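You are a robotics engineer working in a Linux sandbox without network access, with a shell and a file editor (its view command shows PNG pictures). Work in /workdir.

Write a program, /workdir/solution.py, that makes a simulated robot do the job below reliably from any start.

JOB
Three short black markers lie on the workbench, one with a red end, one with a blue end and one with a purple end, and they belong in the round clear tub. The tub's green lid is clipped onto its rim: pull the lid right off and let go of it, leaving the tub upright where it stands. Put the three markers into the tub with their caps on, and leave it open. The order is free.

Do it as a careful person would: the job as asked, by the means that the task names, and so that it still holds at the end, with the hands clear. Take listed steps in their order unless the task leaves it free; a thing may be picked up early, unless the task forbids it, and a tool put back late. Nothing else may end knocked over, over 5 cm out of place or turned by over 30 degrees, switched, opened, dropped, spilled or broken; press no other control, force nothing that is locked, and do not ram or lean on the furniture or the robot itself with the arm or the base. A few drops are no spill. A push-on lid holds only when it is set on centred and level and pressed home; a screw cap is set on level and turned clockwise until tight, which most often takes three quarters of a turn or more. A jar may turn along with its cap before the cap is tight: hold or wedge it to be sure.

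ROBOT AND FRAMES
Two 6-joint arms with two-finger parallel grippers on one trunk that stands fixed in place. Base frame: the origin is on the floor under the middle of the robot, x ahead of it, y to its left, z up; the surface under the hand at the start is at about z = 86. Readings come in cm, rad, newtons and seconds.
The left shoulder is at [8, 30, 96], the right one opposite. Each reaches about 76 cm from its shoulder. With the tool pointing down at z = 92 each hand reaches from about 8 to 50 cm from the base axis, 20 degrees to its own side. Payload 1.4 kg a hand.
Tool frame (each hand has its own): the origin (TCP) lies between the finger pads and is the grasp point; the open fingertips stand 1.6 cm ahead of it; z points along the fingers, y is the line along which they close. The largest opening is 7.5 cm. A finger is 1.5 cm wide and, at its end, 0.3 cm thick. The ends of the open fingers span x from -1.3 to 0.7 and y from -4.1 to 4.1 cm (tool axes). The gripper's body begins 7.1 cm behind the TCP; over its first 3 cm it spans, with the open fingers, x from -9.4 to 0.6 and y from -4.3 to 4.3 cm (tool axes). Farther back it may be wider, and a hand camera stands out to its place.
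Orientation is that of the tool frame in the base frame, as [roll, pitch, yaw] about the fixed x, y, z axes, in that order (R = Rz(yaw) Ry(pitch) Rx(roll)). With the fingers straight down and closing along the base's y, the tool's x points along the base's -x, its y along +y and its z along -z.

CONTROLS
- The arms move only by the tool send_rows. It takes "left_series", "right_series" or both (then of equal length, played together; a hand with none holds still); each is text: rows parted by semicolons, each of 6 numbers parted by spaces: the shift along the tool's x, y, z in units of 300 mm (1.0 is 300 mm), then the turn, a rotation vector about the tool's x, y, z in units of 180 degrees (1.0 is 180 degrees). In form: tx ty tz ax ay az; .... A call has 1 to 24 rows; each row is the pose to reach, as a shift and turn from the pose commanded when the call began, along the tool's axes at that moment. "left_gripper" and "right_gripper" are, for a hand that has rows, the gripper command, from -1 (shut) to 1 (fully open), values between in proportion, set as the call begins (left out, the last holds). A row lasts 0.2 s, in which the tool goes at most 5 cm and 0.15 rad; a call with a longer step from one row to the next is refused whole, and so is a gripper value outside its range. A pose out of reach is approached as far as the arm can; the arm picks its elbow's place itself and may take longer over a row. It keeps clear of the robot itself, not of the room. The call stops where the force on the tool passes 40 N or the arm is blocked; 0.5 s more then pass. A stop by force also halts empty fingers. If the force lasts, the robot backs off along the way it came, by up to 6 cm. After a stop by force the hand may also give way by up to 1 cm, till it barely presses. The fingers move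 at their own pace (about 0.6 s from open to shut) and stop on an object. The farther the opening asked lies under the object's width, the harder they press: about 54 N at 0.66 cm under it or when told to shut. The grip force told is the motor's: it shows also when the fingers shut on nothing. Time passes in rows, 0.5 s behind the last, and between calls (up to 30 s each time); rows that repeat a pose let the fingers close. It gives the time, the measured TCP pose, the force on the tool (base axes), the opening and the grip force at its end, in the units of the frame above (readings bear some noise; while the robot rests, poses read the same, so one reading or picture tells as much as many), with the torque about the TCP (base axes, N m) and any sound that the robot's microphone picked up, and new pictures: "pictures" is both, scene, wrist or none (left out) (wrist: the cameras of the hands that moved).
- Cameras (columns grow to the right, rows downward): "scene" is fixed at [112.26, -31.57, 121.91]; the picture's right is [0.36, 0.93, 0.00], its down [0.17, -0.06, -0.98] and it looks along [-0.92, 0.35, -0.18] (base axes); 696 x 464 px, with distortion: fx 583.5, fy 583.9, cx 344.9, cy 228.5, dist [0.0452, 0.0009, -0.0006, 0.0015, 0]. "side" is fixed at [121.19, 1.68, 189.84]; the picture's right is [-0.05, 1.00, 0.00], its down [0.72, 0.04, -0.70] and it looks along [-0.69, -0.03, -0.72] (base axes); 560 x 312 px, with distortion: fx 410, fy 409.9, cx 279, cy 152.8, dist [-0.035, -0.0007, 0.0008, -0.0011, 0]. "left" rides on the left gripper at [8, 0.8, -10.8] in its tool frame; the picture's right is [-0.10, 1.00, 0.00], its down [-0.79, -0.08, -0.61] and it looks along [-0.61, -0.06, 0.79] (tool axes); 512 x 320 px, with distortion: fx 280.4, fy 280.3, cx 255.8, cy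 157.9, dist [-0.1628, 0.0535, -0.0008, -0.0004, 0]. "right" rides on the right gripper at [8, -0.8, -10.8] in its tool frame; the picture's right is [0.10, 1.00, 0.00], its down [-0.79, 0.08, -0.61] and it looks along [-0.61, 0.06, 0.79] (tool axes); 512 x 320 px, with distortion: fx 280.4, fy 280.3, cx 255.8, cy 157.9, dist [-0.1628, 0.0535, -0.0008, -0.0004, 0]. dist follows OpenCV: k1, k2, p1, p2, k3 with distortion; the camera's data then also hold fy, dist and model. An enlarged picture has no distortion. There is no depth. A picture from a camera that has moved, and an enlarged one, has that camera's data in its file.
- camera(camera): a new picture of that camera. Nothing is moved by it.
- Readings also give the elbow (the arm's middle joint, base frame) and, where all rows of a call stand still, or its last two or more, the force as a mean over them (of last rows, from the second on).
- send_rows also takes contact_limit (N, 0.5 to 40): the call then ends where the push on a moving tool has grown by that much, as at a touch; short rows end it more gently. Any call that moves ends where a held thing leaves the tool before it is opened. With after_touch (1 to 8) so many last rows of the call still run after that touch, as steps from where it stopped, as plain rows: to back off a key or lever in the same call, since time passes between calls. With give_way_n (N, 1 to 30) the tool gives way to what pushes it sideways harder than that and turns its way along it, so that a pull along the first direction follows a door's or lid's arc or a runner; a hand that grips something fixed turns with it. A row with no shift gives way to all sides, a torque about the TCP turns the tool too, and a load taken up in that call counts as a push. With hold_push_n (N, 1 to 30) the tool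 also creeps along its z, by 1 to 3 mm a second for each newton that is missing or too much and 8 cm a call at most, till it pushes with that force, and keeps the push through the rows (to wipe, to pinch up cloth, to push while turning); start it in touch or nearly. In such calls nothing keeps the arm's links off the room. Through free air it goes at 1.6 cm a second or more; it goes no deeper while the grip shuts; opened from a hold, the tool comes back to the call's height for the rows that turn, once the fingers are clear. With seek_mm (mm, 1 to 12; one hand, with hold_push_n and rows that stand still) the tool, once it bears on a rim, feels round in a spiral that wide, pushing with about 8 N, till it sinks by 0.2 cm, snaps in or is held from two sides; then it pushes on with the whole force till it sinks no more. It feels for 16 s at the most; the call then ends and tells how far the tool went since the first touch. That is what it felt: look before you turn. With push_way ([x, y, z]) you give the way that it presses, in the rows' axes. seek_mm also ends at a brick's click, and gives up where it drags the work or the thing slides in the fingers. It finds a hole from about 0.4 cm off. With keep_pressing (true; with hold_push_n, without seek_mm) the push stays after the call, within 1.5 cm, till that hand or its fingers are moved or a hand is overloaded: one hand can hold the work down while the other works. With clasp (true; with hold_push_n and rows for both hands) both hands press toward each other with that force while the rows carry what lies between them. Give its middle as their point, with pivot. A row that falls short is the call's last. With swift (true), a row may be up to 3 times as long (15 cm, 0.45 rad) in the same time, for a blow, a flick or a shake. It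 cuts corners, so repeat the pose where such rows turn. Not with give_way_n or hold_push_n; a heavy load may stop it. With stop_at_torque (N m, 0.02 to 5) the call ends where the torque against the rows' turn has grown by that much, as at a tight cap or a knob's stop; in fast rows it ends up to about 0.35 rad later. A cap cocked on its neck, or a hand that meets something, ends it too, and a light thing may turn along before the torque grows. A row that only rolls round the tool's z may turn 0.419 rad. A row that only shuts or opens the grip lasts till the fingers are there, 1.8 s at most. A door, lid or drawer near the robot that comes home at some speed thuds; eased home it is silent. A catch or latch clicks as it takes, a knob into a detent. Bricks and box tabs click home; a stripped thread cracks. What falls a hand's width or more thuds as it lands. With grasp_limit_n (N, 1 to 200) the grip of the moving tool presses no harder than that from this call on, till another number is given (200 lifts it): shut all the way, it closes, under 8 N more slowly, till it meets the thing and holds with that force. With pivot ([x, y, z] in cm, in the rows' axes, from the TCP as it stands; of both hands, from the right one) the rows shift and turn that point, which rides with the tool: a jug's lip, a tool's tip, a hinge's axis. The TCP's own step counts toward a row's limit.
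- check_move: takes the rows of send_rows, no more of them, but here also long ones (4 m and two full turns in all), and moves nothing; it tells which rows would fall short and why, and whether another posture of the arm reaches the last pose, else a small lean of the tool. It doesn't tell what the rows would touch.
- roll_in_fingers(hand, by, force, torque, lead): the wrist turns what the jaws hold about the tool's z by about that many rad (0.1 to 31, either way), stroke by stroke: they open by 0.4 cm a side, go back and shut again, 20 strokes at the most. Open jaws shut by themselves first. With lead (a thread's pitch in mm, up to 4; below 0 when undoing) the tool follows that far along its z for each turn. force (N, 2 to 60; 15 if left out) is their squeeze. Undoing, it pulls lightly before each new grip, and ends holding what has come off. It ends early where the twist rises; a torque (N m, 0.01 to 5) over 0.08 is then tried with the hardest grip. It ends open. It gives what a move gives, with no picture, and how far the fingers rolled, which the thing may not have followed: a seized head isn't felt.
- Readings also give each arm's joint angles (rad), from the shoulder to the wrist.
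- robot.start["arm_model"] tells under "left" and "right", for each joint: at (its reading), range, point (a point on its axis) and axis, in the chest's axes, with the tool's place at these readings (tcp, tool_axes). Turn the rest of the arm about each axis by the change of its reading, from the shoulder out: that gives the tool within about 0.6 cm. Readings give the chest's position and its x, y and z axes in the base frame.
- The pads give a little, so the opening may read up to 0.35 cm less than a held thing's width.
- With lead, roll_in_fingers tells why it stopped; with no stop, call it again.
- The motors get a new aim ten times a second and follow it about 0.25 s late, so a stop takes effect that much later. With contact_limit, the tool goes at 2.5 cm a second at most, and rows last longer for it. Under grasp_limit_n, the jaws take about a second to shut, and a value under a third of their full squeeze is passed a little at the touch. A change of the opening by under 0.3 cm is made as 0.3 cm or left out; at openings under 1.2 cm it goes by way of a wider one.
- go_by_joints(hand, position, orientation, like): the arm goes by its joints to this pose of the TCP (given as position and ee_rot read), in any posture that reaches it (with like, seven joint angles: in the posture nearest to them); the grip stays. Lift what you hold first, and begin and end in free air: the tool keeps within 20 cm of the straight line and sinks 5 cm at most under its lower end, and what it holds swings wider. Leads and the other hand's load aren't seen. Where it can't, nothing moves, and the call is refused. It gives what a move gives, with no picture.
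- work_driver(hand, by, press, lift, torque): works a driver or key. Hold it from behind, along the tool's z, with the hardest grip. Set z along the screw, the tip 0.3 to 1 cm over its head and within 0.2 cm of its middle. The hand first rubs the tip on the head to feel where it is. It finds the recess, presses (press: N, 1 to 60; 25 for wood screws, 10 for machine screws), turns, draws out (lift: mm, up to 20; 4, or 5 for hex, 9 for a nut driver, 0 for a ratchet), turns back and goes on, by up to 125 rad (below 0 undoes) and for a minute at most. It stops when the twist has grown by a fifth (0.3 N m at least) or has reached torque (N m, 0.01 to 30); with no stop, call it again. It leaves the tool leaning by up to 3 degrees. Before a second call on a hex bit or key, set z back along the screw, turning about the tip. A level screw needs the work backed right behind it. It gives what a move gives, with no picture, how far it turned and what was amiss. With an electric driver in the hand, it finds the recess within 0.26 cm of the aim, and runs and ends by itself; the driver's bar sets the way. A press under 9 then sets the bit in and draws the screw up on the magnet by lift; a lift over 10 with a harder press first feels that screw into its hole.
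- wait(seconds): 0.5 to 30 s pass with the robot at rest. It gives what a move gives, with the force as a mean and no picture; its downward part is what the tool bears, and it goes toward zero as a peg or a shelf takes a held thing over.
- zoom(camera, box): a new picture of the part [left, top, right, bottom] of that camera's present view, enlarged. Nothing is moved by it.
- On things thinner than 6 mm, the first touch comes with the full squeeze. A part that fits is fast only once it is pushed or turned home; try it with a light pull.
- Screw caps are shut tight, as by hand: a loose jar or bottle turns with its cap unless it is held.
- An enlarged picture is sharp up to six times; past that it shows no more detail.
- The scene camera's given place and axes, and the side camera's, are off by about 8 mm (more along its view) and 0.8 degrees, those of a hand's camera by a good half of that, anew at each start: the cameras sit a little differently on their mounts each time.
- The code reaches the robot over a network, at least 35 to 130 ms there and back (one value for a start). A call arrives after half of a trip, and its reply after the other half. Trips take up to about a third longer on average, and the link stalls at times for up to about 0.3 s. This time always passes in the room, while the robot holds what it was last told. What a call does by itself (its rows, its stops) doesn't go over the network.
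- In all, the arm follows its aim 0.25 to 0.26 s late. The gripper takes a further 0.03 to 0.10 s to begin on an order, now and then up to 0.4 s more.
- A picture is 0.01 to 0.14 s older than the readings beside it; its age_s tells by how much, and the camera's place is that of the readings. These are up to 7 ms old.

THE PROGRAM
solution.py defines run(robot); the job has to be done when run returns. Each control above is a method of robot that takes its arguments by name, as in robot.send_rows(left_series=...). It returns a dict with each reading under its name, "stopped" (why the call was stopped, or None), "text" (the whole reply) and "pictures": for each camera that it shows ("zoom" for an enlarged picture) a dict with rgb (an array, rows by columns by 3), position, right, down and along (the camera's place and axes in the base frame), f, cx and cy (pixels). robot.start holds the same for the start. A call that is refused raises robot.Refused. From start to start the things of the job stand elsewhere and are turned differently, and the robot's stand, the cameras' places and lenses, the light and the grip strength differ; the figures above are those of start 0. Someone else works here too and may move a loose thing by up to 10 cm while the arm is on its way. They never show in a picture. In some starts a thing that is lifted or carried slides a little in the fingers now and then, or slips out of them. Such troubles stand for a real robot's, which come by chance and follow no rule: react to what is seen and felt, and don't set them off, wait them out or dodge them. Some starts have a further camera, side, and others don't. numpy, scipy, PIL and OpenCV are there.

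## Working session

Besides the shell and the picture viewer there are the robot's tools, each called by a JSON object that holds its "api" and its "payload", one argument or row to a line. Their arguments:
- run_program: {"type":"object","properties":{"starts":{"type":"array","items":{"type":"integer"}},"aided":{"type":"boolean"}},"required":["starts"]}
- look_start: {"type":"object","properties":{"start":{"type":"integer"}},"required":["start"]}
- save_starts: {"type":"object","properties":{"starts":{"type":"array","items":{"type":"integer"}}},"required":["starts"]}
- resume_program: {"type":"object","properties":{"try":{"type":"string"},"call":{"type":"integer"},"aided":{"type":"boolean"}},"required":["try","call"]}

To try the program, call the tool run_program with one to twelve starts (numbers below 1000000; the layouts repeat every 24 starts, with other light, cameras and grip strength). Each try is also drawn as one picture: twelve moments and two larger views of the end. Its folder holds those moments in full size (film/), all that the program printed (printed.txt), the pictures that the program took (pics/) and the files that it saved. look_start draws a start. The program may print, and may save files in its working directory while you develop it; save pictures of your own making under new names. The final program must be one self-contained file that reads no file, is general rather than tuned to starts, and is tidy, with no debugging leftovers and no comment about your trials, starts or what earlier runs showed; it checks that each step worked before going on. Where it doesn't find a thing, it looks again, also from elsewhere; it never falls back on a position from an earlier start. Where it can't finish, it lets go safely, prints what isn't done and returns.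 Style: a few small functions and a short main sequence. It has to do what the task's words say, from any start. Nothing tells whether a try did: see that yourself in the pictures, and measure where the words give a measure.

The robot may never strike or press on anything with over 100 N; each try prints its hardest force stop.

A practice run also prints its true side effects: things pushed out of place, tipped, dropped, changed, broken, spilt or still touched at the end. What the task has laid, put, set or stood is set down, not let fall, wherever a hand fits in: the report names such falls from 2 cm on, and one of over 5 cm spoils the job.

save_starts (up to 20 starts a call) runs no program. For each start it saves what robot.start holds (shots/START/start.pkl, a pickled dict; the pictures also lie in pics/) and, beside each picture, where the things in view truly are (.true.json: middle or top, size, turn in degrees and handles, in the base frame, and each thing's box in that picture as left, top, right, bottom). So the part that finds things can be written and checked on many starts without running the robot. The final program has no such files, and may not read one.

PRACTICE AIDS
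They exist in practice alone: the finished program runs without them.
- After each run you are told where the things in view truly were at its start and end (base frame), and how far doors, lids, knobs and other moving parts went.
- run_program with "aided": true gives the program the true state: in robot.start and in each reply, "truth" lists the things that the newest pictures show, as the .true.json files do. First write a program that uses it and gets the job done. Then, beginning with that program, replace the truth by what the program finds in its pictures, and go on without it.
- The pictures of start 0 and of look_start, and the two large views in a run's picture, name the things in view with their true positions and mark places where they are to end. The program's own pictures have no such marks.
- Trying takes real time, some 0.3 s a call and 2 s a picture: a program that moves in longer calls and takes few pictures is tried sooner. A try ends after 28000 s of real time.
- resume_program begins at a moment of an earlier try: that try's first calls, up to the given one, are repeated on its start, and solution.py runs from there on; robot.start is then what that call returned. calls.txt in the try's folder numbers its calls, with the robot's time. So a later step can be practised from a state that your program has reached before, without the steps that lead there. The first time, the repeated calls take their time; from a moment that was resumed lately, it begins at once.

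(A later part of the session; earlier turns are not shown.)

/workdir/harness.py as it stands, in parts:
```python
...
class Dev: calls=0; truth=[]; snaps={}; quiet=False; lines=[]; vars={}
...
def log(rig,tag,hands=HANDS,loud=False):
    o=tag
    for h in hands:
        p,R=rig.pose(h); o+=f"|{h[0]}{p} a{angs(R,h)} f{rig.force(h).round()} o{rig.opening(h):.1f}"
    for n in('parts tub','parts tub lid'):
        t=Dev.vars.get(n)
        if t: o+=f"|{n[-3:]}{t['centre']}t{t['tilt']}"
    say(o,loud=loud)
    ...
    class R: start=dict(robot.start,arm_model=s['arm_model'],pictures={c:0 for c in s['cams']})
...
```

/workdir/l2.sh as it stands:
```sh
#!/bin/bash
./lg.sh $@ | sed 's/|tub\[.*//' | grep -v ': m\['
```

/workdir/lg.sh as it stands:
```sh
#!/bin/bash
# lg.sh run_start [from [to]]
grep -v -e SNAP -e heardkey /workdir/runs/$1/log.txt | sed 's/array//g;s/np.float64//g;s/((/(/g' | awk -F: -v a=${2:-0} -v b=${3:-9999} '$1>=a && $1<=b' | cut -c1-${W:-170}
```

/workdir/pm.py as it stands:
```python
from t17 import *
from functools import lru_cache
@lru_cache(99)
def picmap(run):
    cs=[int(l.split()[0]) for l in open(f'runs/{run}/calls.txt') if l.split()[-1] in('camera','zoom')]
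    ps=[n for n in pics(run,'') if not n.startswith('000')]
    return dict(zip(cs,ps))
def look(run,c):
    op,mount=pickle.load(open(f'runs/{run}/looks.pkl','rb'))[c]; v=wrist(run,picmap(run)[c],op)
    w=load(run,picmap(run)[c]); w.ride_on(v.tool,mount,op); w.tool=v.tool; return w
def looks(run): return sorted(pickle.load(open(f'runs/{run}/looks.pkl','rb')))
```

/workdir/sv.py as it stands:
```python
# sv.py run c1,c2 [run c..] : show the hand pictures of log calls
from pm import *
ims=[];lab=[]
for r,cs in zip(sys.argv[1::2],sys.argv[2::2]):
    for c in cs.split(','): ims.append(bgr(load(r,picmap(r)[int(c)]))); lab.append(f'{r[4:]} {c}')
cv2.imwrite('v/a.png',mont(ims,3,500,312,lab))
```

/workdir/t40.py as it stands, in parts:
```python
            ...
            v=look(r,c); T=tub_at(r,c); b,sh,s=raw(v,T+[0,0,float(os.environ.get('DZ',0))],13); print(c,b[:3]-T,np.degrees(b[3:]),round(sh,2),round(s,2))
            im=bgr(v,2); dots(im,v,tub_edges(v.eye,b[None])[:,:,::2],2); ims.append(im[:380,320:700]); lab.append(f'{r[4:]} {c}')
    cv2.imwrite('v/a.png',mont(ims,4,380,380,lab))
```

{"api": "run_program", "payload": {
  "starts": [50,76,214,235,260,279],
  "aided": true
}}

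```text
start 50: the program ran to its end; ended at 315 s after 177 calls; force stops 0; side effects: none; picture: runs/040_start50/film.png
truly, at the start (base frame, cm): parts tub middle [45.0, -25.4, 91.5], turned 134.0 degrees; mini marker middle [42.3, 0.0, 86.9], turned -90.0 degrees; mini marker middle [48.3, 6.0, 86.9], turned -90.0 degrees; mini marker middle [42.3, 13.0, 86.9], turned -90.0 degrees; marker cap middle [39.3, 13.0, 86.9], turned -90.0 degrees; parts tub lid middle [45.0, -25.4, 96.7], turned 134.0 degrees; marker cap middle [45.3, 6.0, 86.9], turned -90.0 degrees; thick printed peg middle [60.5, -29.5, 87.5], turned -90.0 degrees; printed hook middle [63.1, -36.6, 86.4], turned -140.0 degrees; model gear middle [67.5, 24.2, 86.3], turned -84.0 degrees; model kit runner middle [66.0, 21.0, 86.3], turned -84.0 degrees; bent steel tab middle [67.2, 37.0, 88.7], turned to 40.0 degrees (shut -20.0, open 70.0); model wheel middle [64.7, 18.3, 86.3], turned -84.0 degrees; printed peg middle [62.0, -24.5, 87.5], turned -90.0 degrees; printed roller middle [67.8, 41.4, 89.5], turned -90.0 degrees; marker cap middle [39.3, 0.0, 86.9], turned -90.0 degrees
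truly, at the end (base frame, cm): parts tub middle [46.1, -24.3, 91.5], turned 137.0 degrees; mini marker middle [46.3, -22.8, 87.3], turned -82.0 degrees; mini marker middle [46.6, -24.5, 87.2], turned 98.0 degrees; mini marker middle [47.2, -25.6, 88.5], turned -55.0 degrees; marker cap middle [44.7, -27.0, 87.7], turned -55.0 degrees; marker cap middle [43.6, -24.9, 87.2], turned 98.0 degrees; marker cap middle [43.4, -23.2, 87.3], turned -82.0 degrees; parts tub lid middle [42.6, -42.3, 86.5], turned 118.0 degrees; thick printed peg middle [60.5, -29.5, 87.5], turned -90.0 degrees; printed peg middle [62.0, -24.5, 87.5], turned -90.0 degrees; printed hook middle [63.1, -36.6, 86.4], turned -140.0 degrees; split pin middle [66.0, 41.4, 89.6], turned -90.0 degrees; bent steel tab middle [67.2, 37.0, 88.7], turned to 40.0 degrees (shut -20.0, open 70.0); printed roller middle [67.8, 41.4, 89.5], turned -90.0 degrees; model kit runner middle [66.0, 21.0, 86.3], turned -84.0 degrees; model gear middle [67.5, 24.2, 86.3], turned -84.0 degrees
truly, parts that move: bent steel tab turns from -20 (shut) to 70 (open) degrees: 40 at the start, 40 to 40 on the way, 40 at the end; bench scale tare button slides from 0 (shut) to 2 (open) mm: -0 at the start, -0 to -0 on the way, -0 at the end; slotted bracket slides from -5 (shut) to 5 (open) mm: 0 at the start, 0 to 0 on the way, 0 at the end
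176: done

start 76: the program ran to its end; ended at 365 s after 195 calls; force stops 0; side effects: none; picture: runs/040_start76/film.png
truly, at the start (base frame, cm): parts tub middle [46.2, -25.0, 91.5], turned 2.0 degrees; mini marker middle [47.3, 0.0, 86.9], turned -90.0 degrees; mini marker middle [53.3, 6.0, 86.9], turned -90.0 degrees; mini marker middle [47.3, 13.0, 86.9], turned -90.0 degrees; marker cap middle [44.3, 13.0, 86.9], turned -90.0 degrees; parts tub lid middle [46.2, -25.0, 96.7], turned 2.0 degrees; marker cap middle [50.3, 6.0, 86.9], turned -90.0 degrees; marker cap middle [44.3, 0.0, 86.9], turned -90.0 degrees; model kit runner middle [71.0, 21.0, 86.3], turned -84.0 degrees; model gear middle [72.5, 24.2, 86.3], turned -84.0 degrees; model wheel middle [69.7, 18.3, 86.3], turned -84.0 degrees; thick printed peg middle [65.5, -29.5, 87.5], turned -90.0 degrees; printed peg middle [67.0, -24.5, 87.5], turned -90.0 degrees; printed hook middle [68.1, -36.6, 86.4], turned -140.0 degrees; index card middle [68.5, 3.5, 86.1], turned -87.0 degrees; index card middle [68.0, -11.5, 86.1], turned -94.0 degrees
truly, at the end (base frame, cm): parts tub middle [47.6, -24.0, 91.5], turned 1.0 degrees; mini marker middle [48.1, -23.1, 87.2], turned -82.0 degrees; mini marker middle [48.1, -24.2, 88.6], turned -82.0 degrees; mini marker middle [48.2, -25.3, 87.2], turned 99.0 degrees; marker cap middle [45.2, -24.6, 88.6], turned -82.0 degrees; marker cap middle [45.3, -25.8, 87.2], turned 99.0 degrees; marker cap middle [45.2, -23.5, 87.2], turned -82.0 degrees; parts tub lid middle [45.2, -42.8, 86.5], turned -19.0 degrees; thick printed peg middle [65.5, -29.5, 87.5], turned -90.0 degrees; printed peg middle [67.0, -24.5, 87.5],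 turned -90.0 degrees; printed hook middle [68.1, -36.6, 86.4], turned -140.0 degrees; bent steel tab middle [72.2, 37.0, 88.7], turned to 40.0 degrees (shut -20.0, open 70.0)
truly, parts that move: bent steel tab turns from -20 (shut) to 70 (open) degrees: 40 at the start, 40 to 40 on the way, 40 at the end; bench scale tare button slides from 0 (shut) to 2 (open) mm: -0 at the start, -0 to -0 on the way, -0 at the end
146: setback: the marker is not where it was
194: done

start 214: the program ran to its end; ended at 335 s after 180 calls; force stops 0; side effects: none; picture: runs/040_start214/film.png
truly, at the start (base frame, cm): parts tub middle [54.6, -26.7, 91.5], turned -48.0 degrees; mini marker middle [47.3, 0.0, 86.9], turned -90.0 degrees; mini marker middle [53.3, 6.0, 86.9], turned -90.0 degrees; mini marker middle [47.3, 13.0, 86.9], turned -90.0 degrees; marker cap middle [44.3, 13.0, 86.9], turned -90.0 degrees; parts tub lid middle [54.6, -26.7, 96.7], turned -48.0 degrees; marker cap middle [50.3, 6.0, 86.9], turned -90.0 degrees; marker cap middle [44.3, 0.0, 86.9], turned -90.0 degrees; model kit runner middle [71.0, 21.0, 86.3], turned -84.0 degrees; model gear middle [72.5, 24.2, 86.3], turned -84.0 degrees; model wheel middle [69.7, 18.3, 86.3], turned -84.0 degrees; thick printed peg middle [65.5, -29.5, 87.5], turned -90.0 degrees; printed peg middle [67.0, -24.5, 87.5], turned -90.0 degrees; printed hook middle [68.1, -36.6, 86.4], turned -140.0 degrees; index card middle [68.5, 3.5, 86.1], turned -87.0 degrees; index card middle [68.0, -11.5, 86.1], turned -94.0 degrees
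truly, at the end (base frame, cm): parts tub middle [55.2, -26.2, 91.5], turned -45.0 degrees; mini marker middle [55.6, -24.8, 87.2], turned -91.0 degrees; mini marker middle [55.7, -27.6, 87.2], turned -85.0 degrees; mini marker middle [55.4, -26.2, 88.2], turned -86.0 degrees; marker cap middle [52.4, -26.3, 88.0], turned -86.0 degrees; marker cap middle [52.7, -27.8, 87.2], turned -86.0 degrees; marker cap middle [52.7, -24.8, 87.2], turned -91.0 degrees; parts tub lid middle [47.2, -52.9, 86.5], turned -60.0 degrees; thick printed peg middle [65.5, -29.5, 87.5], turned -90.0 degrees; printed peg middle [67.0, -24.5, 87.5], turned -90.0 degrees; printed hook middle [68.1, -36.6, 86.4], turned -140.0 degrees; bent steel tab middle [72.2, 37.0, 88.7], turned to 40.0 degrees (shut -20.0, open 70.0); model kit runner middle [71.0, 21.0, 86.3], turned -84.0 degrees; printed roller middle [72.8, 41.4, 89.5], turned -90.0 degrees
truly, parts that move: bent steel tab turns from -20 (shut) to 70 (open) degrees: 40 at the start, 40 to 40 on the way, 40 at the end; bench scale tare button slides from 0 (shut) to 2 (open) mm: -0 at the start, -0 to -0 on the way, -0 at the end
179: done

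start 235: the program ran to its end; ended at 384 s after 221 calls; force stops 0; side effects: none; picture: runs/040_start235/film.png
truly, at the start (base frame, cm): parts tub middle [39.9, -8.5, 91.5], turned 112.0 degrees; mini marker middle [42.3, 5.0, 86.9], turned -90.0 degrees; mini marker middle [48.3, 11.0, 86.9], turned -90.0 degrees; mini marker middle [42.3, 18.0, 86.9], turned -90.0 degrees; marker cap middle [39.3, 18.0, 86.9], turned -90.0 degrees; marker cap middle [45.3, 11.0, 86.9], turned -90.0 degrees; thick printed peg middle [60.5, -24.5, 87.5], turned -90.0 degrees; parts tub lid middle [39.9, -8.5, 96.7], turned 112.0 degrees; printed hook middle [63.1, -31.6, 86.4], turned -140.0 degrees; printed peg middle [62.0, -19.5, 87.5], turned -90.0 degrees; marker cap middle [39.3, 5.0, 86.9], turned -90.0 degrees; model wheel middle [64.7, 23.3, 86.3], turned -84.0 degrees; model kit runner middle [66.0, 26.0, 86.3], turned -84.0 degrees; model gear middle [67.5, 29.2, 86.3], turned -84.0 degrees; printed test cube middle [71.0, -33.5, 87.0], turned -75.0 degrees; index card middle [63.5, 8.5, 86.1], turned -87.0 degrees
truly, at the end (base frame, cm): parts tub middle [40.5, -7.6, 91.5], turned 110.0 degrees; mini marker middle [41.6, -8.4, 87.2], turned -50.0 degrees; mini marker middle [39.5, -6.5, 87.2], turned 145.0 degrees; mini marker middle [41.0, -7.0, 88.0], turned -123.0 degrees; parts tub lid middle [39.1, -26.7, 86.5], turned 94.0 degrees; marker cap middle [39.0, -9.2, 88.7], turned -123.0 degrees; marker cap middle [39.4, -10.3, 87.2], turned -50.0 degrees; marker cap middle [37.8, -8.9, 87.2], turned 145.0 degrees; thick printed peg middle [60.5, -24.5, 87.5], turned -90.0 degrees; printed hook middle [63.1, -31.6, 86.4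], turned -140.0 degrees; printed peg middle [62.0, -19.5, 87.5], turned -90.0 degrees; model wheel middle [64.7, 23.3, 86.3], turned -84.0 degrees; model kit runner middle [66.0, 26.0, 86.3], turned -84.0 degrees; model gear middle [67.5, 29.2, 86.3], turned -84.0 degrees; split pin middle [66.0, 46.4, 89.6], turned -90.0 degrees; bent steel tab middle [67.2, 42.0, 88.7], turned to 40.0 degrees (shut -20.0, open 70.0)
truly, parts that move: bench scale tare button slides from 0 (shut) to 2 (open) mm: -0 at the start, -0 to -0 on the way, -0 at the end; bent steel tab turns from -20 (shut) to 70 (open) degrees: 40 at the start, 40 to 40 on the way, 40 at the end
220: done

start 260: the program ran to its end; ended at 392 s after 217 calls; force stops 0; side effects: none; picture: runs/040_start260/film.png
truly, at the start (base frame, cm): parts tub middle [61.4, -14.6, 91.5], turned -20.0 degrees; mini marker middle [52.3, -5.0, 86.9], turned -90.0 degrees; mini marker middle [58.3, 1.0, 86.9], turned -90.0 degrees; mini marker middle [52.3, 8.0, 86.9], turned -90.0 degrees; marker cap middle [49.3, 8.0, 86.9], turned -90.0 degrees; marker cap middle [49.3, -5.0, 86.9], turned -90.0 degrees; parts tub lid middle [61.4, -14.6, 96.7], turned -20.0 degrees; thick printed peg middle [70.5, -34.5, 87.5], turned -90.0 degrees; printed peg middle [72.0, -29.5, 87.5], turned -90.0 degrees; marker cap middle [55.3, 1.0, 86.9], turned -90.0 degrees; printed hook middle [73.1, -41.6, 86.4], turned -140.0 degrees; index card middle [73.0, -16.5, 86.1], turned -94.0 degrees; model gear middle [77.5, 19.2, 86.3], turned -84.0 degrees; printed roller middle [77.8, 36.4, 89.5], turned -90.0 degrees; model kit runner middle [76.0, 16.0, 86.3], turned -84.0 degrees; model wheel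 middle [74.7, 13.3, 86.3], turned -84.0 degrees
truly, at the end (base frame, cm): parts tub middle [63.5, -12.7, 91.5], turned -8.0 degrees; mini marker middle [62.1, -13.2, 87.2], turned 34.0 degrees; mini marker middle [64.0, -11.8, 88.9], turned -69.0 degrees; mini marker middle [64.1, -11.5, 87.2], turned -135.0 degrees; parts tub lid middle [60.1, -49.0, 86.5], turned -37.0 degrees; marker cap middle [61.2, -12.9, 88.9], turned -69.0 degrees; marker cap middle [63.8, -15.7, 87.2], turned 34.0 degrees; thick printed peg middle [70.5, -34.5, 87.5], turned -90.0 degrees; marker cap middle [66.2, -13.6, 87.2], turned -135.0 degrees; printed peg middle [72.0, -29.5, 87.5], turned -90.0 degrees
truly, parts that move: bent steel tab turns from -20 (shut) to 70 (open) degrees: 40 at the start, 40 to 40 on the way, 40 at the end
216: done

start 279: the program ran to its end; ended at 529 s after 291 calls; force stops 0; side effects: none; picture: runs/040_start279/film.png
truly, at the start (base frame, cm): parts tub middle [52.7, -11.8, 91.5], turned -88.0 degrees; mini marker middle [57.3, 0.0, 86.9], turned -90.0 degrees; mini marker middle [63.3, 6.0, 86.9], turned -90.0 degrees; mini marker middle [57.3, 13.0, 86.9], turned -90.0 degrees; marker cap middle [54.3, 13.0, 86.9], turned -90.0 degrees; parts tub lid middle [52.7, -11.8, 96.7], turned -88.0 degrees; marker cap middle [60.3, 6.0, 86.9], turned -90.0 degrees; marker cap middle [54.3, 0.0, 86.9], turned -90.0 degrees; model kit runner middle [81.0, 21.0, 86.3], turned -84.0 degrees; model wheel middle [79.7, 18.3, 86.3], turned -84.0 degrees; model gear middle [82.5, 24.2, 86.3], turned -84.0 degrees; bent steel tab middle [82.2, 37.0, 88.7], turned to 40.0 degrees (shut -20.0, open 70.0); printed roller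 middle [82.8, 41.4, 89.5], turned -90.0 degrees
truly, at the end (base frame, cm): parts tub middle [53.0, -11.1, 91.5], turned -87.0 degrees; mini marker middle [53.8, -12.4, 87.2], turned -72.0 degrees; mini marker middle [53.2, -11.1, 88.1], turned -76.0 degrees; mini marker middle [53.0, -9.6, 87.2], turned -76.0 degrees; parts tub lid middle [52.3, -42.3, 86.5], turned -111.0 degrees; marker cap middle [51.0, -13.3, 87.2], turned -73.0 degrees; marker cap middle [50.3, -11.9, 88.0], turned -76.0 degrees; marker cap middle [50.2, -10.4, 87.2], turned -76.0 degrees
truly, parts that move: bent steel tab turns from -20 (shut) to 70 (open) degrees: 40 at the start, 40 to 40 on the way, 40 at the end
290: done
```

```bash
cd /workdir && for s in 50 76 214 235 260 279; do echo "== $s"; grep -h "OOR\|STOP\|heard\|see_tub None\|see None" runs/040_start$s/log.txt | cut -c1-140; done; cat > drift.py <<'EOF'
import sys,re,glob,numpy as np
for d in sorted(glob.glob(f'runs/{sys.argv[1]}_*')):
    last=None;o=''
    for l in open(d+'/log.txt'):
        if 'SNAP' in l: o+=' OPEN'
        if 'heardkey' in l: o+=' '+l.split()[-1]
        if m:=re.search(r'\|tub\[(.*?)\]t(\d+)',l):
            p=np.array([float(x) for x in m[1].split()])
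            if last is None: last=p
            if np.linalg.norm(p-last)>.55 or int(m[2])>3: o+=f" {l.split(':')[0]}:{(p-last)[0]:.1f},{(p-last)[1]:.1f}"+(f't{m[2]}' if int(m[2]) else ''); last=p
    print(d[5:],o)
EOF
python drift.py 040; python drift.py 038; ./l2.sh 040_start76 138 147 | cut -c1-200; python sv.py 040_start76 143,146 040_start260 15,17 040_start279 15,17
```

```text
== 50
43: heardkey 'pop'
65: OOR right can: row 9 (row 9: joint 4 at its end (1 is at the shoulder); short by 1.2 cm and 0.0 rad)
== 76
42: heardkey 'pop'
63: OOR right can: row 11 (row 11: joint 4 at its end (1 is at the shoulder); short by 0.9 cm and 0.017 rad)
== 214
46: heardkey 'pop'
64: OOR right can: row 13 (row 13: joint 4 at its end (1 is at the shoulder); short by 1.6 cm and 0.017 rad)
70: OOR right can: row 7 (row 7: joint 4 at its end (1 is at the shoulder); short by 0.9 cm and 0.0 rad)
73: see None
== 235
40: heardkey 'pop'
58: OOR right can: row 12 (row 12: joint 4 at its end (1 is at the shoulder); short by 1.6 cm and 0.0 rad)
67: see None
90: see_tub None
92: see_tub None
94: see_tub None
129: see_tub None
131: see_tub None
194: see_tub None
196: see_tub None
== 260
69: heardkey 'pop'
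88: OOR right can: row 19 (row 19: the arm can't take that pose from this posture; short by 1.3 cm and 0.0 rad)
98: see None
166: OOR right can: row 10 (row 10: the arm is stretched; short by 0.6 cm and 0.0 rad)
167: OOR right can: row 1 (row 1: the arm is stretched; short by 1.1 cm and 0.0 rad)
== 279
2: OOR right can: row 3 (row 3: joint 4 at its end (1 is at the shoulder); short by 0.4 cm and 0.0 rad)
45: heardkey 'pop'
64: OOR right can: row 19 (row 19: joint 4 at its end (1 is at the shoulder); short by 1.4 cm and 0.0 rad)
73: see None
105: OOR left an: row 5 (row 5: the arm can't take that pose from this posture; short by 1.6 cm and 0.0 rad)
127: see_tub None
129: see_tub None
191: see_tub None
193: see_tub None
268: see_tub None
270: see_tub None
040_start214  'pop' 61:0.6,0.5 OPEN
040_start235  'pop' 54:0.5,0.6 OPEN
040_start260  'pop' 84:0.1,0.6 85:0.4,0.4 OPEN 127:0.5,0.2t4 163:0.5,0.4t6 166:0.5,0.3
040_start279  'pop' 61:0.3,0.7 OPEN
040_start50  'pop' 60:0.4,0.5 61:0.7,0.5 OPEN
040_start76  'pop' 59:0.8,0.6 OPEN 180:0.4,0.4
038_start101  'pop' 50:0.9,0.1 61:0.5,0.7 OPEN 261:0.4,0.4
038_start127  40:0.6,-0.6 'pop' 68:0.3,0.6 70:0.4,0.4 OPEN 'thud'
038_start152  25:0.5,0.5 'pop' 51:0.5,-0.4 62:0.7,0.8 'thud' OPEN 98:0.6,0.4t6 'thud'
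038_start181  'pop' 61:0.4,0.7 OPEN
038_start24  'pop' 55:0.7,0.7 OPEN
038_start3  'pop' 61:0.5,0.5 OPEN 104:0.4,0.1t4 'thud'
038_start50  'pop' 135:0.1,-0.6 138:0.0,2.6t86 139:0.0,0.0t86 141:0.0,0.0t86 142:0.0,0.0t86 144:0.0,0.0t86 145:0.0,0.0t86 147:0.0,0.0t86 149:0.0,0.0t86 150:0.0,0.0t86 152:0.0,0.0t86 153:0.0,0.0t86 155:0.0,0.0t86 156:0.0,0.0t86 158:0.0,0.0t86
038_start76  51:0.5,0.4 'pop' 104:0.6,-0.2 119:0.5,0.8 OPEN 216:0.6,0.2 267:0.7,-0.1
139: see_tub ([49.4 -23.6 97.1]) 'true' ([47.3 -24 97 ]))
141: see_markers [([53.6 8.2 87.4]) 7 ([53.3 6 86.9]))]
141: choose_grasp ([53.6 8.2 87.4]) ('right' -1 52 30 0))
144: see_markers [([52.2 6.4 88.4]) 7 ([53.3 6 86.9]))]
146: see_markers []
146: setback: the marker is not where it wasTraceback (most recent call last):
  File "/workdir/sv.py", line 5, in <module>
    for c in cs.split(','): ims.append(bgr(load(r,picmap(r)[int(c)]))); lab.append(f'{r[4:]} {c}')
                                                  ~~~~~~~~~^^^^^^^^
KeyError: 143
```

View /workdir/v/a.png

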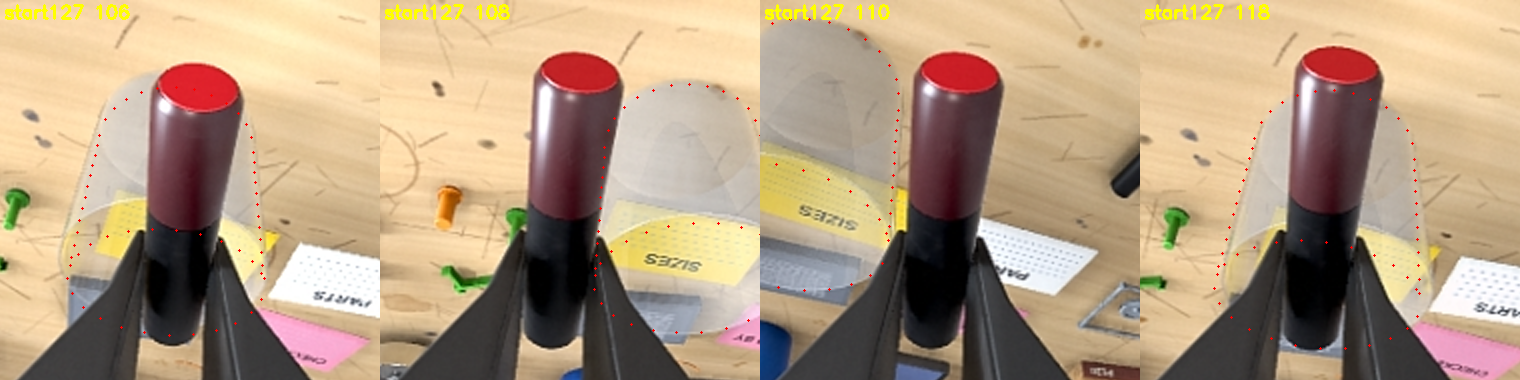

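```bash
cd /workdir && ./lg.sh 040_start260 118 131 | cut -c1-150 | sed 's/|lid.*//'; ./lg.sh 040_start260 156 167 | cut -c1-150 | sed 's/|lid.*//';  ./lg.sh 038_start152 92 100 | cut -c1-150 | sed 's/|lid.*//'; python sv.py 040_start76 146 040_start235 90,92,94 040_start279 127,129
```

```text
119: m[-0 -0.1 -0.3]|r[59.6 -14.3 102.6] a[17 41 1] f[-2 -0 -0] o1.6|tub[61.9 -13.6 91.5]t0
120: see_held ([0.7 0 0.7]) 57)
120: see_tub ([64.4 -11.7 97.1]) 'true' ([61.9 -13.6 97 ]))
124: m[-0 0.2 -0.5]|r[64.3 -11.9 101.6] a[16 42 0] f[-8 -3 -3] o1.6|tub[61.9 -13.6 91.5]t0
125: m[-0.1 -0.2 -0 ]|r[64.4 -11.5 98.6] a[17 41 0] f[-1 0 -1] o1.6|tub[62.1 -13.5 91.6]t1
127: m[-0.5 -0.4 -1.1]|r[64.8 -11.4 98.3] a[17 40 0] f[-5 -1 3] o1.6|tub[62.4 -13.4 91.8]t4
128: pregrip 2.7 [64.8 -11.4 98.3] [-5 -1 3] mk [65.2 -11.6 97.2] tub [62.4 -13.4 91.8] 4
129: grip right 2.69 0.0
130: m[0.5 0.2 1.8]|r[63.8 -12 102.1] a[16 45 0] f[3 1 -1] o2.7|tub[62.3 -13.2 91.5]t0
156: m[-0.2 -0 -0.3]|r[60.5 -14 102.3] a[17 42 -0] f[-6 -2 -1] o1.6|tub[62.3 -13.2 91.5]t0
157: see_held ([0.9 0 0.4]) 53)
157: see_tub ([65.5 -11.4 96.8]) 'true' ([62.3 -13.2 97 ]))
159: m[-0.1 0 0.1]|r[65.8 -11.4 100.5] a[17 42 0] f[3 2 -0] o1.6|tub[62.3 -13.2 91.5]t0
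161: m[-0.6 -0.1 -0.6]|r[66.3 -11.2 98.8] a[17 40 0] f[2 1 4] o1.6|tub[62.6 -13.1 91.7]t3
163: m[-1 -0.3 -1.5]|r[66.8 -11.1 98.5] a[17 39 0] f[-11 -4 1] o1.6|tub[62.9 -13.0 92.0]t6
164: pregrip 2.7 [66.8 -11.1 98.5] [-11 -4 1] mk [66.8 -11.2 97.4] tub [62.9 -13 92 ] 6
165: grip right 2.69 0.1
166: OOR right can: row 10 (row 10: the arm is stretched; short by 0.6 cm and 0.0 rad)
166: m[0.6 0.2 3.6]|r[65.1 -11.6 99.8] a[16 44 -0] f[-3 -2 -0] o2.7|tub[63.4 -12.7 91.5]t0
167: OOR right can: row 1 (row 1: the arm is stretched; short by 1.1 cm and 0.0 rad)
167: m[0 0 2.6]|r[65.1 -11.6 99.8] a[16 44 -0] f[-1 -0 -1] o2.7|tub[63.4 -12.7 91.5]t0
92: see_held ([1.1 0 0.6]) 65)
92: see_tub ([56.6 -14.5 97.4]) 'true' ([54.7 -15.4 97 ]))
93: m[-0.2 0.3 -0.1]|r[54.4 -15.5 102.7] a[17 54 -0] f[6 2 4] o1.6|tub[54.7 -15.4 91.5]t0
94: see_held ([1 0 0.7]) 65)
94: see_tub None
96: m[-0.1 0.1 -0.1]|r[57.1 -14.5 101.4] a[17 54 -0] f[-6 -2 -3] o1.6|tub[54.7 -15.4 91.5]t0
98: m[-0.9 -0.2 -1.1]|r[57.9 -14.2 98.6] a[17 51 0] f[-5 -1 3] o1.6|tub[55.2 -15.2 91.9]t6
100: m[0.1 0.1 0 ]|r[56.9 -14.5 94.9] a[18 54 1] f[4 2 -1] o1.6|tub[55.3 -15.1 91.5]t0
```

View /workdir/v/a.png

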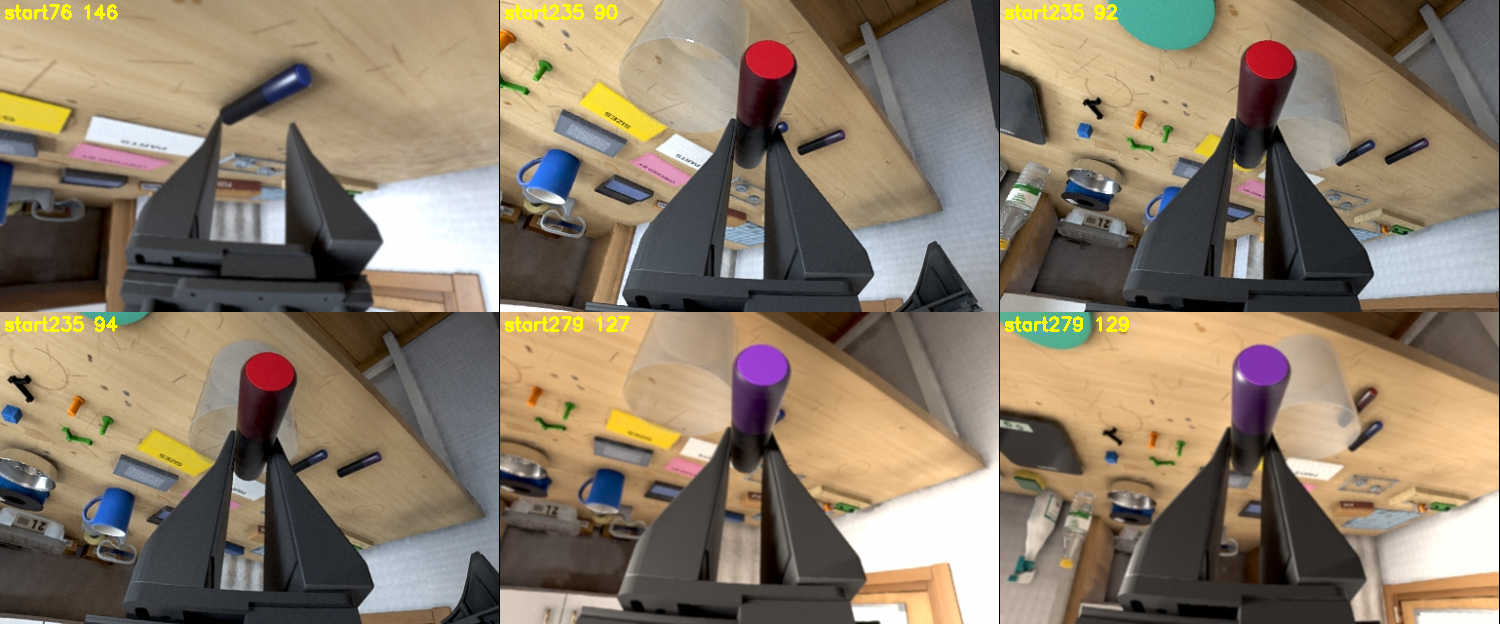

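```bash
cd /workdir && cat > drops.py <<'EOF'
import sys,re,glob,numpy as np
np.set_printoptions(precision=1,suppress=True)
V=lambda s:np.array([float(x) for x in s.split()])
for d in sorted(sum((glob.glob(f'runs/{p}_*') for p in sys.argv[1:]),[])):
    L=open(d+'/log.txt').read().split('\n'); sees=[l for l in L if ': see (' in l]
    if len(sees)<2: continue
    m=re.findall(r'\[(.*?)\]',sees[1]); o=f'{d[5:8]}/{d[14:]:4} lid z{V(m[0])[2]} t[{m[1]}]'; st=[];pitch=0
    for l in L:
        if m:=re.search(r'see_tub \(\[(.*?)\]\) .true. \(\[(.*?)\]',l): st.append((V(m[1]),V(m[1])-V(m[2])))
        elif 'see_tub None' in l: st.append(None)
        if m:=re.search(r'\|r\[.*?\] a\[(.*?)\]',l): h,pitch,_=V(m[1])
        if m:=re.search(r'pregrip 2.7 \[(.*?)\] \[.*?\] mk \[(.*?)\] tub \[(.*?)\] (\d+)',l):
            c,s=np.cos(np.radians(h)),np.sin(np.radians(h)); R=np.array([[c,s,0],[-s,c,0],[0,0,1]])
            f=lambda e:'-' if e is None else '%.1f'%(R@e[1])[0]
            far=[e for e in st[:-1] if e][-1]
            o+=f" |p{pitch:.0f} far{f(far)} near{f(st[-1])} mk{(R@(V(m[2])-V(m[3])))[:2]}"+(f't{m[4]}' if m[4]!='0' else '')
    print(o)
EOF
python drops.py 036 038 040
```

```text
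Traceback (most recent call last):
  File "/workdir/drops.py", line 15, in <module>
    far=[e for e in st[:-1] if e][-1]
        ~~~~~~~~~~~~~~~~~~~~~~~~~^^^^
IndexError: list index out of range
```

```bash
cd /workdir && sed -i 's/far=\[e for e in st\[:-1\] if e\]\[-1\]/far=([None]+[e for e in st[:-1] if e])[-1]; st=[None]+st/' drops.py && python drops.py 036 038 040; grep -h see_tub runs/036_start1/log.txt | head -3
```

```text
036/1    lid z97.2 t[1 -1] |p60 far- near- mk[0.3 0.2] |p62 far- near- mk[ 0.6 -0.2] |p63 far- near- mk[0.2 0.2]
036/12   lid z96.0 t[-0 3] |p67 far- near- mk[ 0.  -0.3] |p66 far- near- mk[ 0.6 -0.4] |p66 far- near- mk[ 0.5 -0.3]
036/14   lid z96.8 t[0 0] |p57 far- near- mk[ 0.3 -0.4] |p57 far- near- mk[ 0.4 -0.3] |p57 far- near- mk[ 0.2 -0.3]
036/16   lid z95.4 t[3 -1] |p60 far- near- mk[-0.3 -0. ] |p60 far- near- mk[0.3 0.1] |p57 far- near- mk[0.2 0. ]
036/17   lid z95.7 t[3 0] |p60 far- near- mk[-0.1 -0.1] |p60 far- near- mk[ 0.1 -0. ] |p63 far- near- mk[1.2 0.2]
036/3    lid z96.8 t[-1 2]
038/101  lid z96.7 t[-1 1] |p48 far- near- mk[ 0.7 -0.1] |p45 far- near- mk[ 0.6 -0.1] |p45 far- near- mk[0.7 0.1]
038/127  lid z97.6 t[-3 -1] |p48 far- near- mk[ 0.5 -0.2] |p51 far- near- mk[ 0.3 -0.1] |p51 far- near- mk[ 0.3 -0.4]
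038/152  lid z97.1 t[-3 -2] |p54 far- near- mk[1.2 0.1] |p54 far- near- mk[ 0.7 -0.3] |p54 far- near- mk[ 0.1 -0. ]
038/181  lid z95.3 t[2 4] |p66 far- near- mk[ 0.7 -0.2] |p66 far- near- mk[ 0.6 -0. ] |p66 far- near- mk[ 0.5 -0.4]
038/24   lid z96.8 t[-1 -2] |p60 far- near- mk[ 0.4 -0.1] |p60 far- near- mk[0.3 0.2] |p63 far- near- mk[0.4 0.2]
038/3    lid z96.8 t[-1 2] |p40 far- near- mk[ 3.5 -0.8]t4 |p42 far- near- mk[0.5 0.1] |p39 far- near- mk[ 1.2 -0.6]
038/50   lid z96.5 t[-0 -3]
038/76   lid z97.0 t[-3 2] |p66 far- near- mk[ 1.1 -0.4] |p65 far- near- mk[ 1.  -0.3] |p66 far- near- mk[ 0.9 -0.4]
040/214  lid z97.0 t[-1 2] |p60 far- near- mk[ 0.2 -0.2] |p60 far- near- mk[ 0.3 -0.2] |p60 far- near- mk[0.4 0.1]
040/235  lid z96.7 t[1 -2] |p66 far- near- mk[0.1 0. ] |p66 far- near- mk[0.2 0.1] |p66 far- near- mk[0.6 0.2]
040/260  lid z96.7 t[-0 -1] |p40 far- near- mk[3.2 0.9]t4 |p39 far- near- mk[4.3 0.6]t6 |p40 far- near- mk[1.5 0.3]t2
040/279  lid z95.4 t[2 2] |p60 far- near- mk[ 0.3 -0. ] |p60 far- near- mk[ 0.3 -0. ] |p60 far- near- mk[ 0.2 -0.1]
040/50   lid z96.5 t[-1 -3] |p66 far- near- mk[0.6 0. ] |p66 far- near- mk[0.7 0.1] |p66 far- near- mk[ 0.8 -0.1]
040/76   lid z96.7 t[-3 4] |p66 far- near- mk[ 0.6 -0.3] |p66 far- near- mk[ 0.8 -0.3] |p66 far- near- mk[ 0.9 -0.5]
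83: see_tub (array([51.7 -14.3 97.3]) 'true' array([51 -15.8 97 ]))
105: see_tub (array([52.1 -14.5 97.5]) 'true' array([51 -15.8 97 ]))
108: see_tub (array([51.3 -15.3 97.8]) 'true' array([51 -15.8 97 ]))
```

```bash
cd /workdir && sed -i 's/L=open(d+.\/log.txt.).read()/L=open(d+"\/log.txt").read().replace("array","").replace("(([","([")/; s/see_tub \\(\\\[(.\*?)\\\]\\) .true. \\(\\\[/see_tub \\(\\[(.*?)\\]\\) .true. \\(\\[/' drops.py && python drops.py 038 040 | sed 's/ mk\[/ [/g' | cut -c1-150 | grep -v "^040/\(50\|76\|214\)"; ./l2.sh 040_start260 98 121 | grep see_tub; ./l2.sh 038_start3 75 104 | grep see_tub; DZ=0 python t40.py 040_start260 117,120,157 038_start152 92,94 038_start3 97,100
```

```text
038/101  lid z96.7 t[-1 1] |p48 far1.3 near0.8 [ 0.7 -0.1] |p45 far1.4 near0.7 [ 0.6 -0.1] |p45 far1.3 near0.7 [0.7 0.1]
038/127  lid z97.6 t[-3 -1] |p48 far1.1 near0.2 [ 0.5 -0.2] |p51 far1.3 near0.3 [ 0.3 -0.1] |p51 far1.6 near0.3 [ 0.3 -0.4]
038/152  lid z97.1 t[-3 -2] |p54 far2.1 near- [1.2 0.1] |p54 far2.1 near1.1 [ 0.7 -0.3] |p54 far2.1 near0.4 [ 0.1 -0. ]
038/181  lid z95.3 t[2 4] |p66 far-0.0 near0.6 [ 0.7 -0.2] |p66 far0.1 near0.4 [ 0.6 -0. ] |p66 far-0.1 near0.5 [ 0.5 -0.4]
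038/24   lid z96.8 t[-1 -2] |p60 far0.9 near0.4 [ 0.4 -0.1] |p60 far0.9 near0.3 [0.3 0.2] |p63 far0.9 near0.4 [0.4 0.2]
038/3    lid z96.8 t[-1 2] |p40 far1.0 near3.4 [ 3.5 -0.8]t4 |p42 far0.9 near0.7 [0.5 0.1] |p39 far1.2 near- [ 1.2 -0.6]
038/50   lid z96.5 t[-0 -3]
038/76   lid z97.0 t[-3 2] |p66 far1.2 near1.0 [ 1.1 -0.4] |p65 far1.2 near1.2 [ 1.  -0.3] |p66 far1.3 near1.2 [ 0.9 -0.4]
040/235  lid z96.7 t[1 -2] |p66 far-0.0 near0.1 [0.1 0. ] |p66 far0.2 near0.2 [0.2 0.1] |p66 far0.1 near0.2 [0.6 0.2]
040/260  lid z96.7 t[-0 -1] |p40 far0.7 near2.9 [3.2 0.9]t4 |p39 far0.5 near3.6 [4.3 0.6]t6 |p40 far0.0 near1.2 [1.5 0.3]t2
040/279  lid z95.4 t[2 2] |p60 far-0.3 near0.3 [ 0.3 -0. ] |p60 far-0.2 near0.3 [ 0.3 -0. ] |p60 far-0.2 near0.2 [ 0.2 -0.1]
100: see_tub ([62.7 -14 97.1]) 'true' ([61.9 -13.6 97 ]))
117: see_tub ([62.6 -13.5 96.9]) 'true' ([61.9 -13.6 97 ]))
120: see_tub ([64.4 -11.7 97.1]) 'true' ([61.9 -13.6 97 ]))
75: see_tub ([60.8 -9.3 97.1]) 'true' ([60.1 -9 97 ]))
93: see_tub ([61.1 -8.9 97.2]) 'true' ([60.1 -9 97 ]))
96: see_tub ([63.4 -8.1 97.3]) 'true' ([60.1 -9 97 ]))
117 [ 1.08 -0.08 -0.25] [1.07 0.43] 0.9 0.46
120 [ 3.27  1.89 -0.22] [-0.52  1.88] 0.58 0.3
157 [ 3.15  1.78 -0.14] [0.48 1.83] 0.58 0.33
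92 [ 1.54  1.07 -0.  ] [0.72 0.22] 0.88 0.42
94 [ 9.03  7.23 -0.24] [ 0.35 -1.91] 0.91 0.31Traceback (most recent call last):
  File "/workdir/t40.py", line 22, in <module>
    v=look(r,c); T=tub_at(r,c); b,sh,s=raw(v,T+[0,0,float(os.environ.get('DZ',0))],13); print(c,b[:3]-T,np.degrees(b[3:]),round(sh,2),round(s,2))
  File "/workdir/pm.py", line 9, in look
    op,mount=pickle.load(open(f'runs/{run}/looks.pkl','rb'))[c]; v=wrist(run,picmap(run)[c],op)
             ~~~~~~~~~~~~~~~~~~~~~~~~~~~~~~~~~~~~~~~~~~~~~~~^^^
KeyError: 97
```

```bash
cd /workdir && sed -i 's/im\[:380,320:700\]/im[:400,130:890]/; s/mont(ims,4,380,380,lab)/mont(ims,2,760,400,lab)/' t40.py && python t40.py 040_start260 120 038_start3 96 038_start152 94 038_start127 123 >/dev/null
```

```text
(no output)
```

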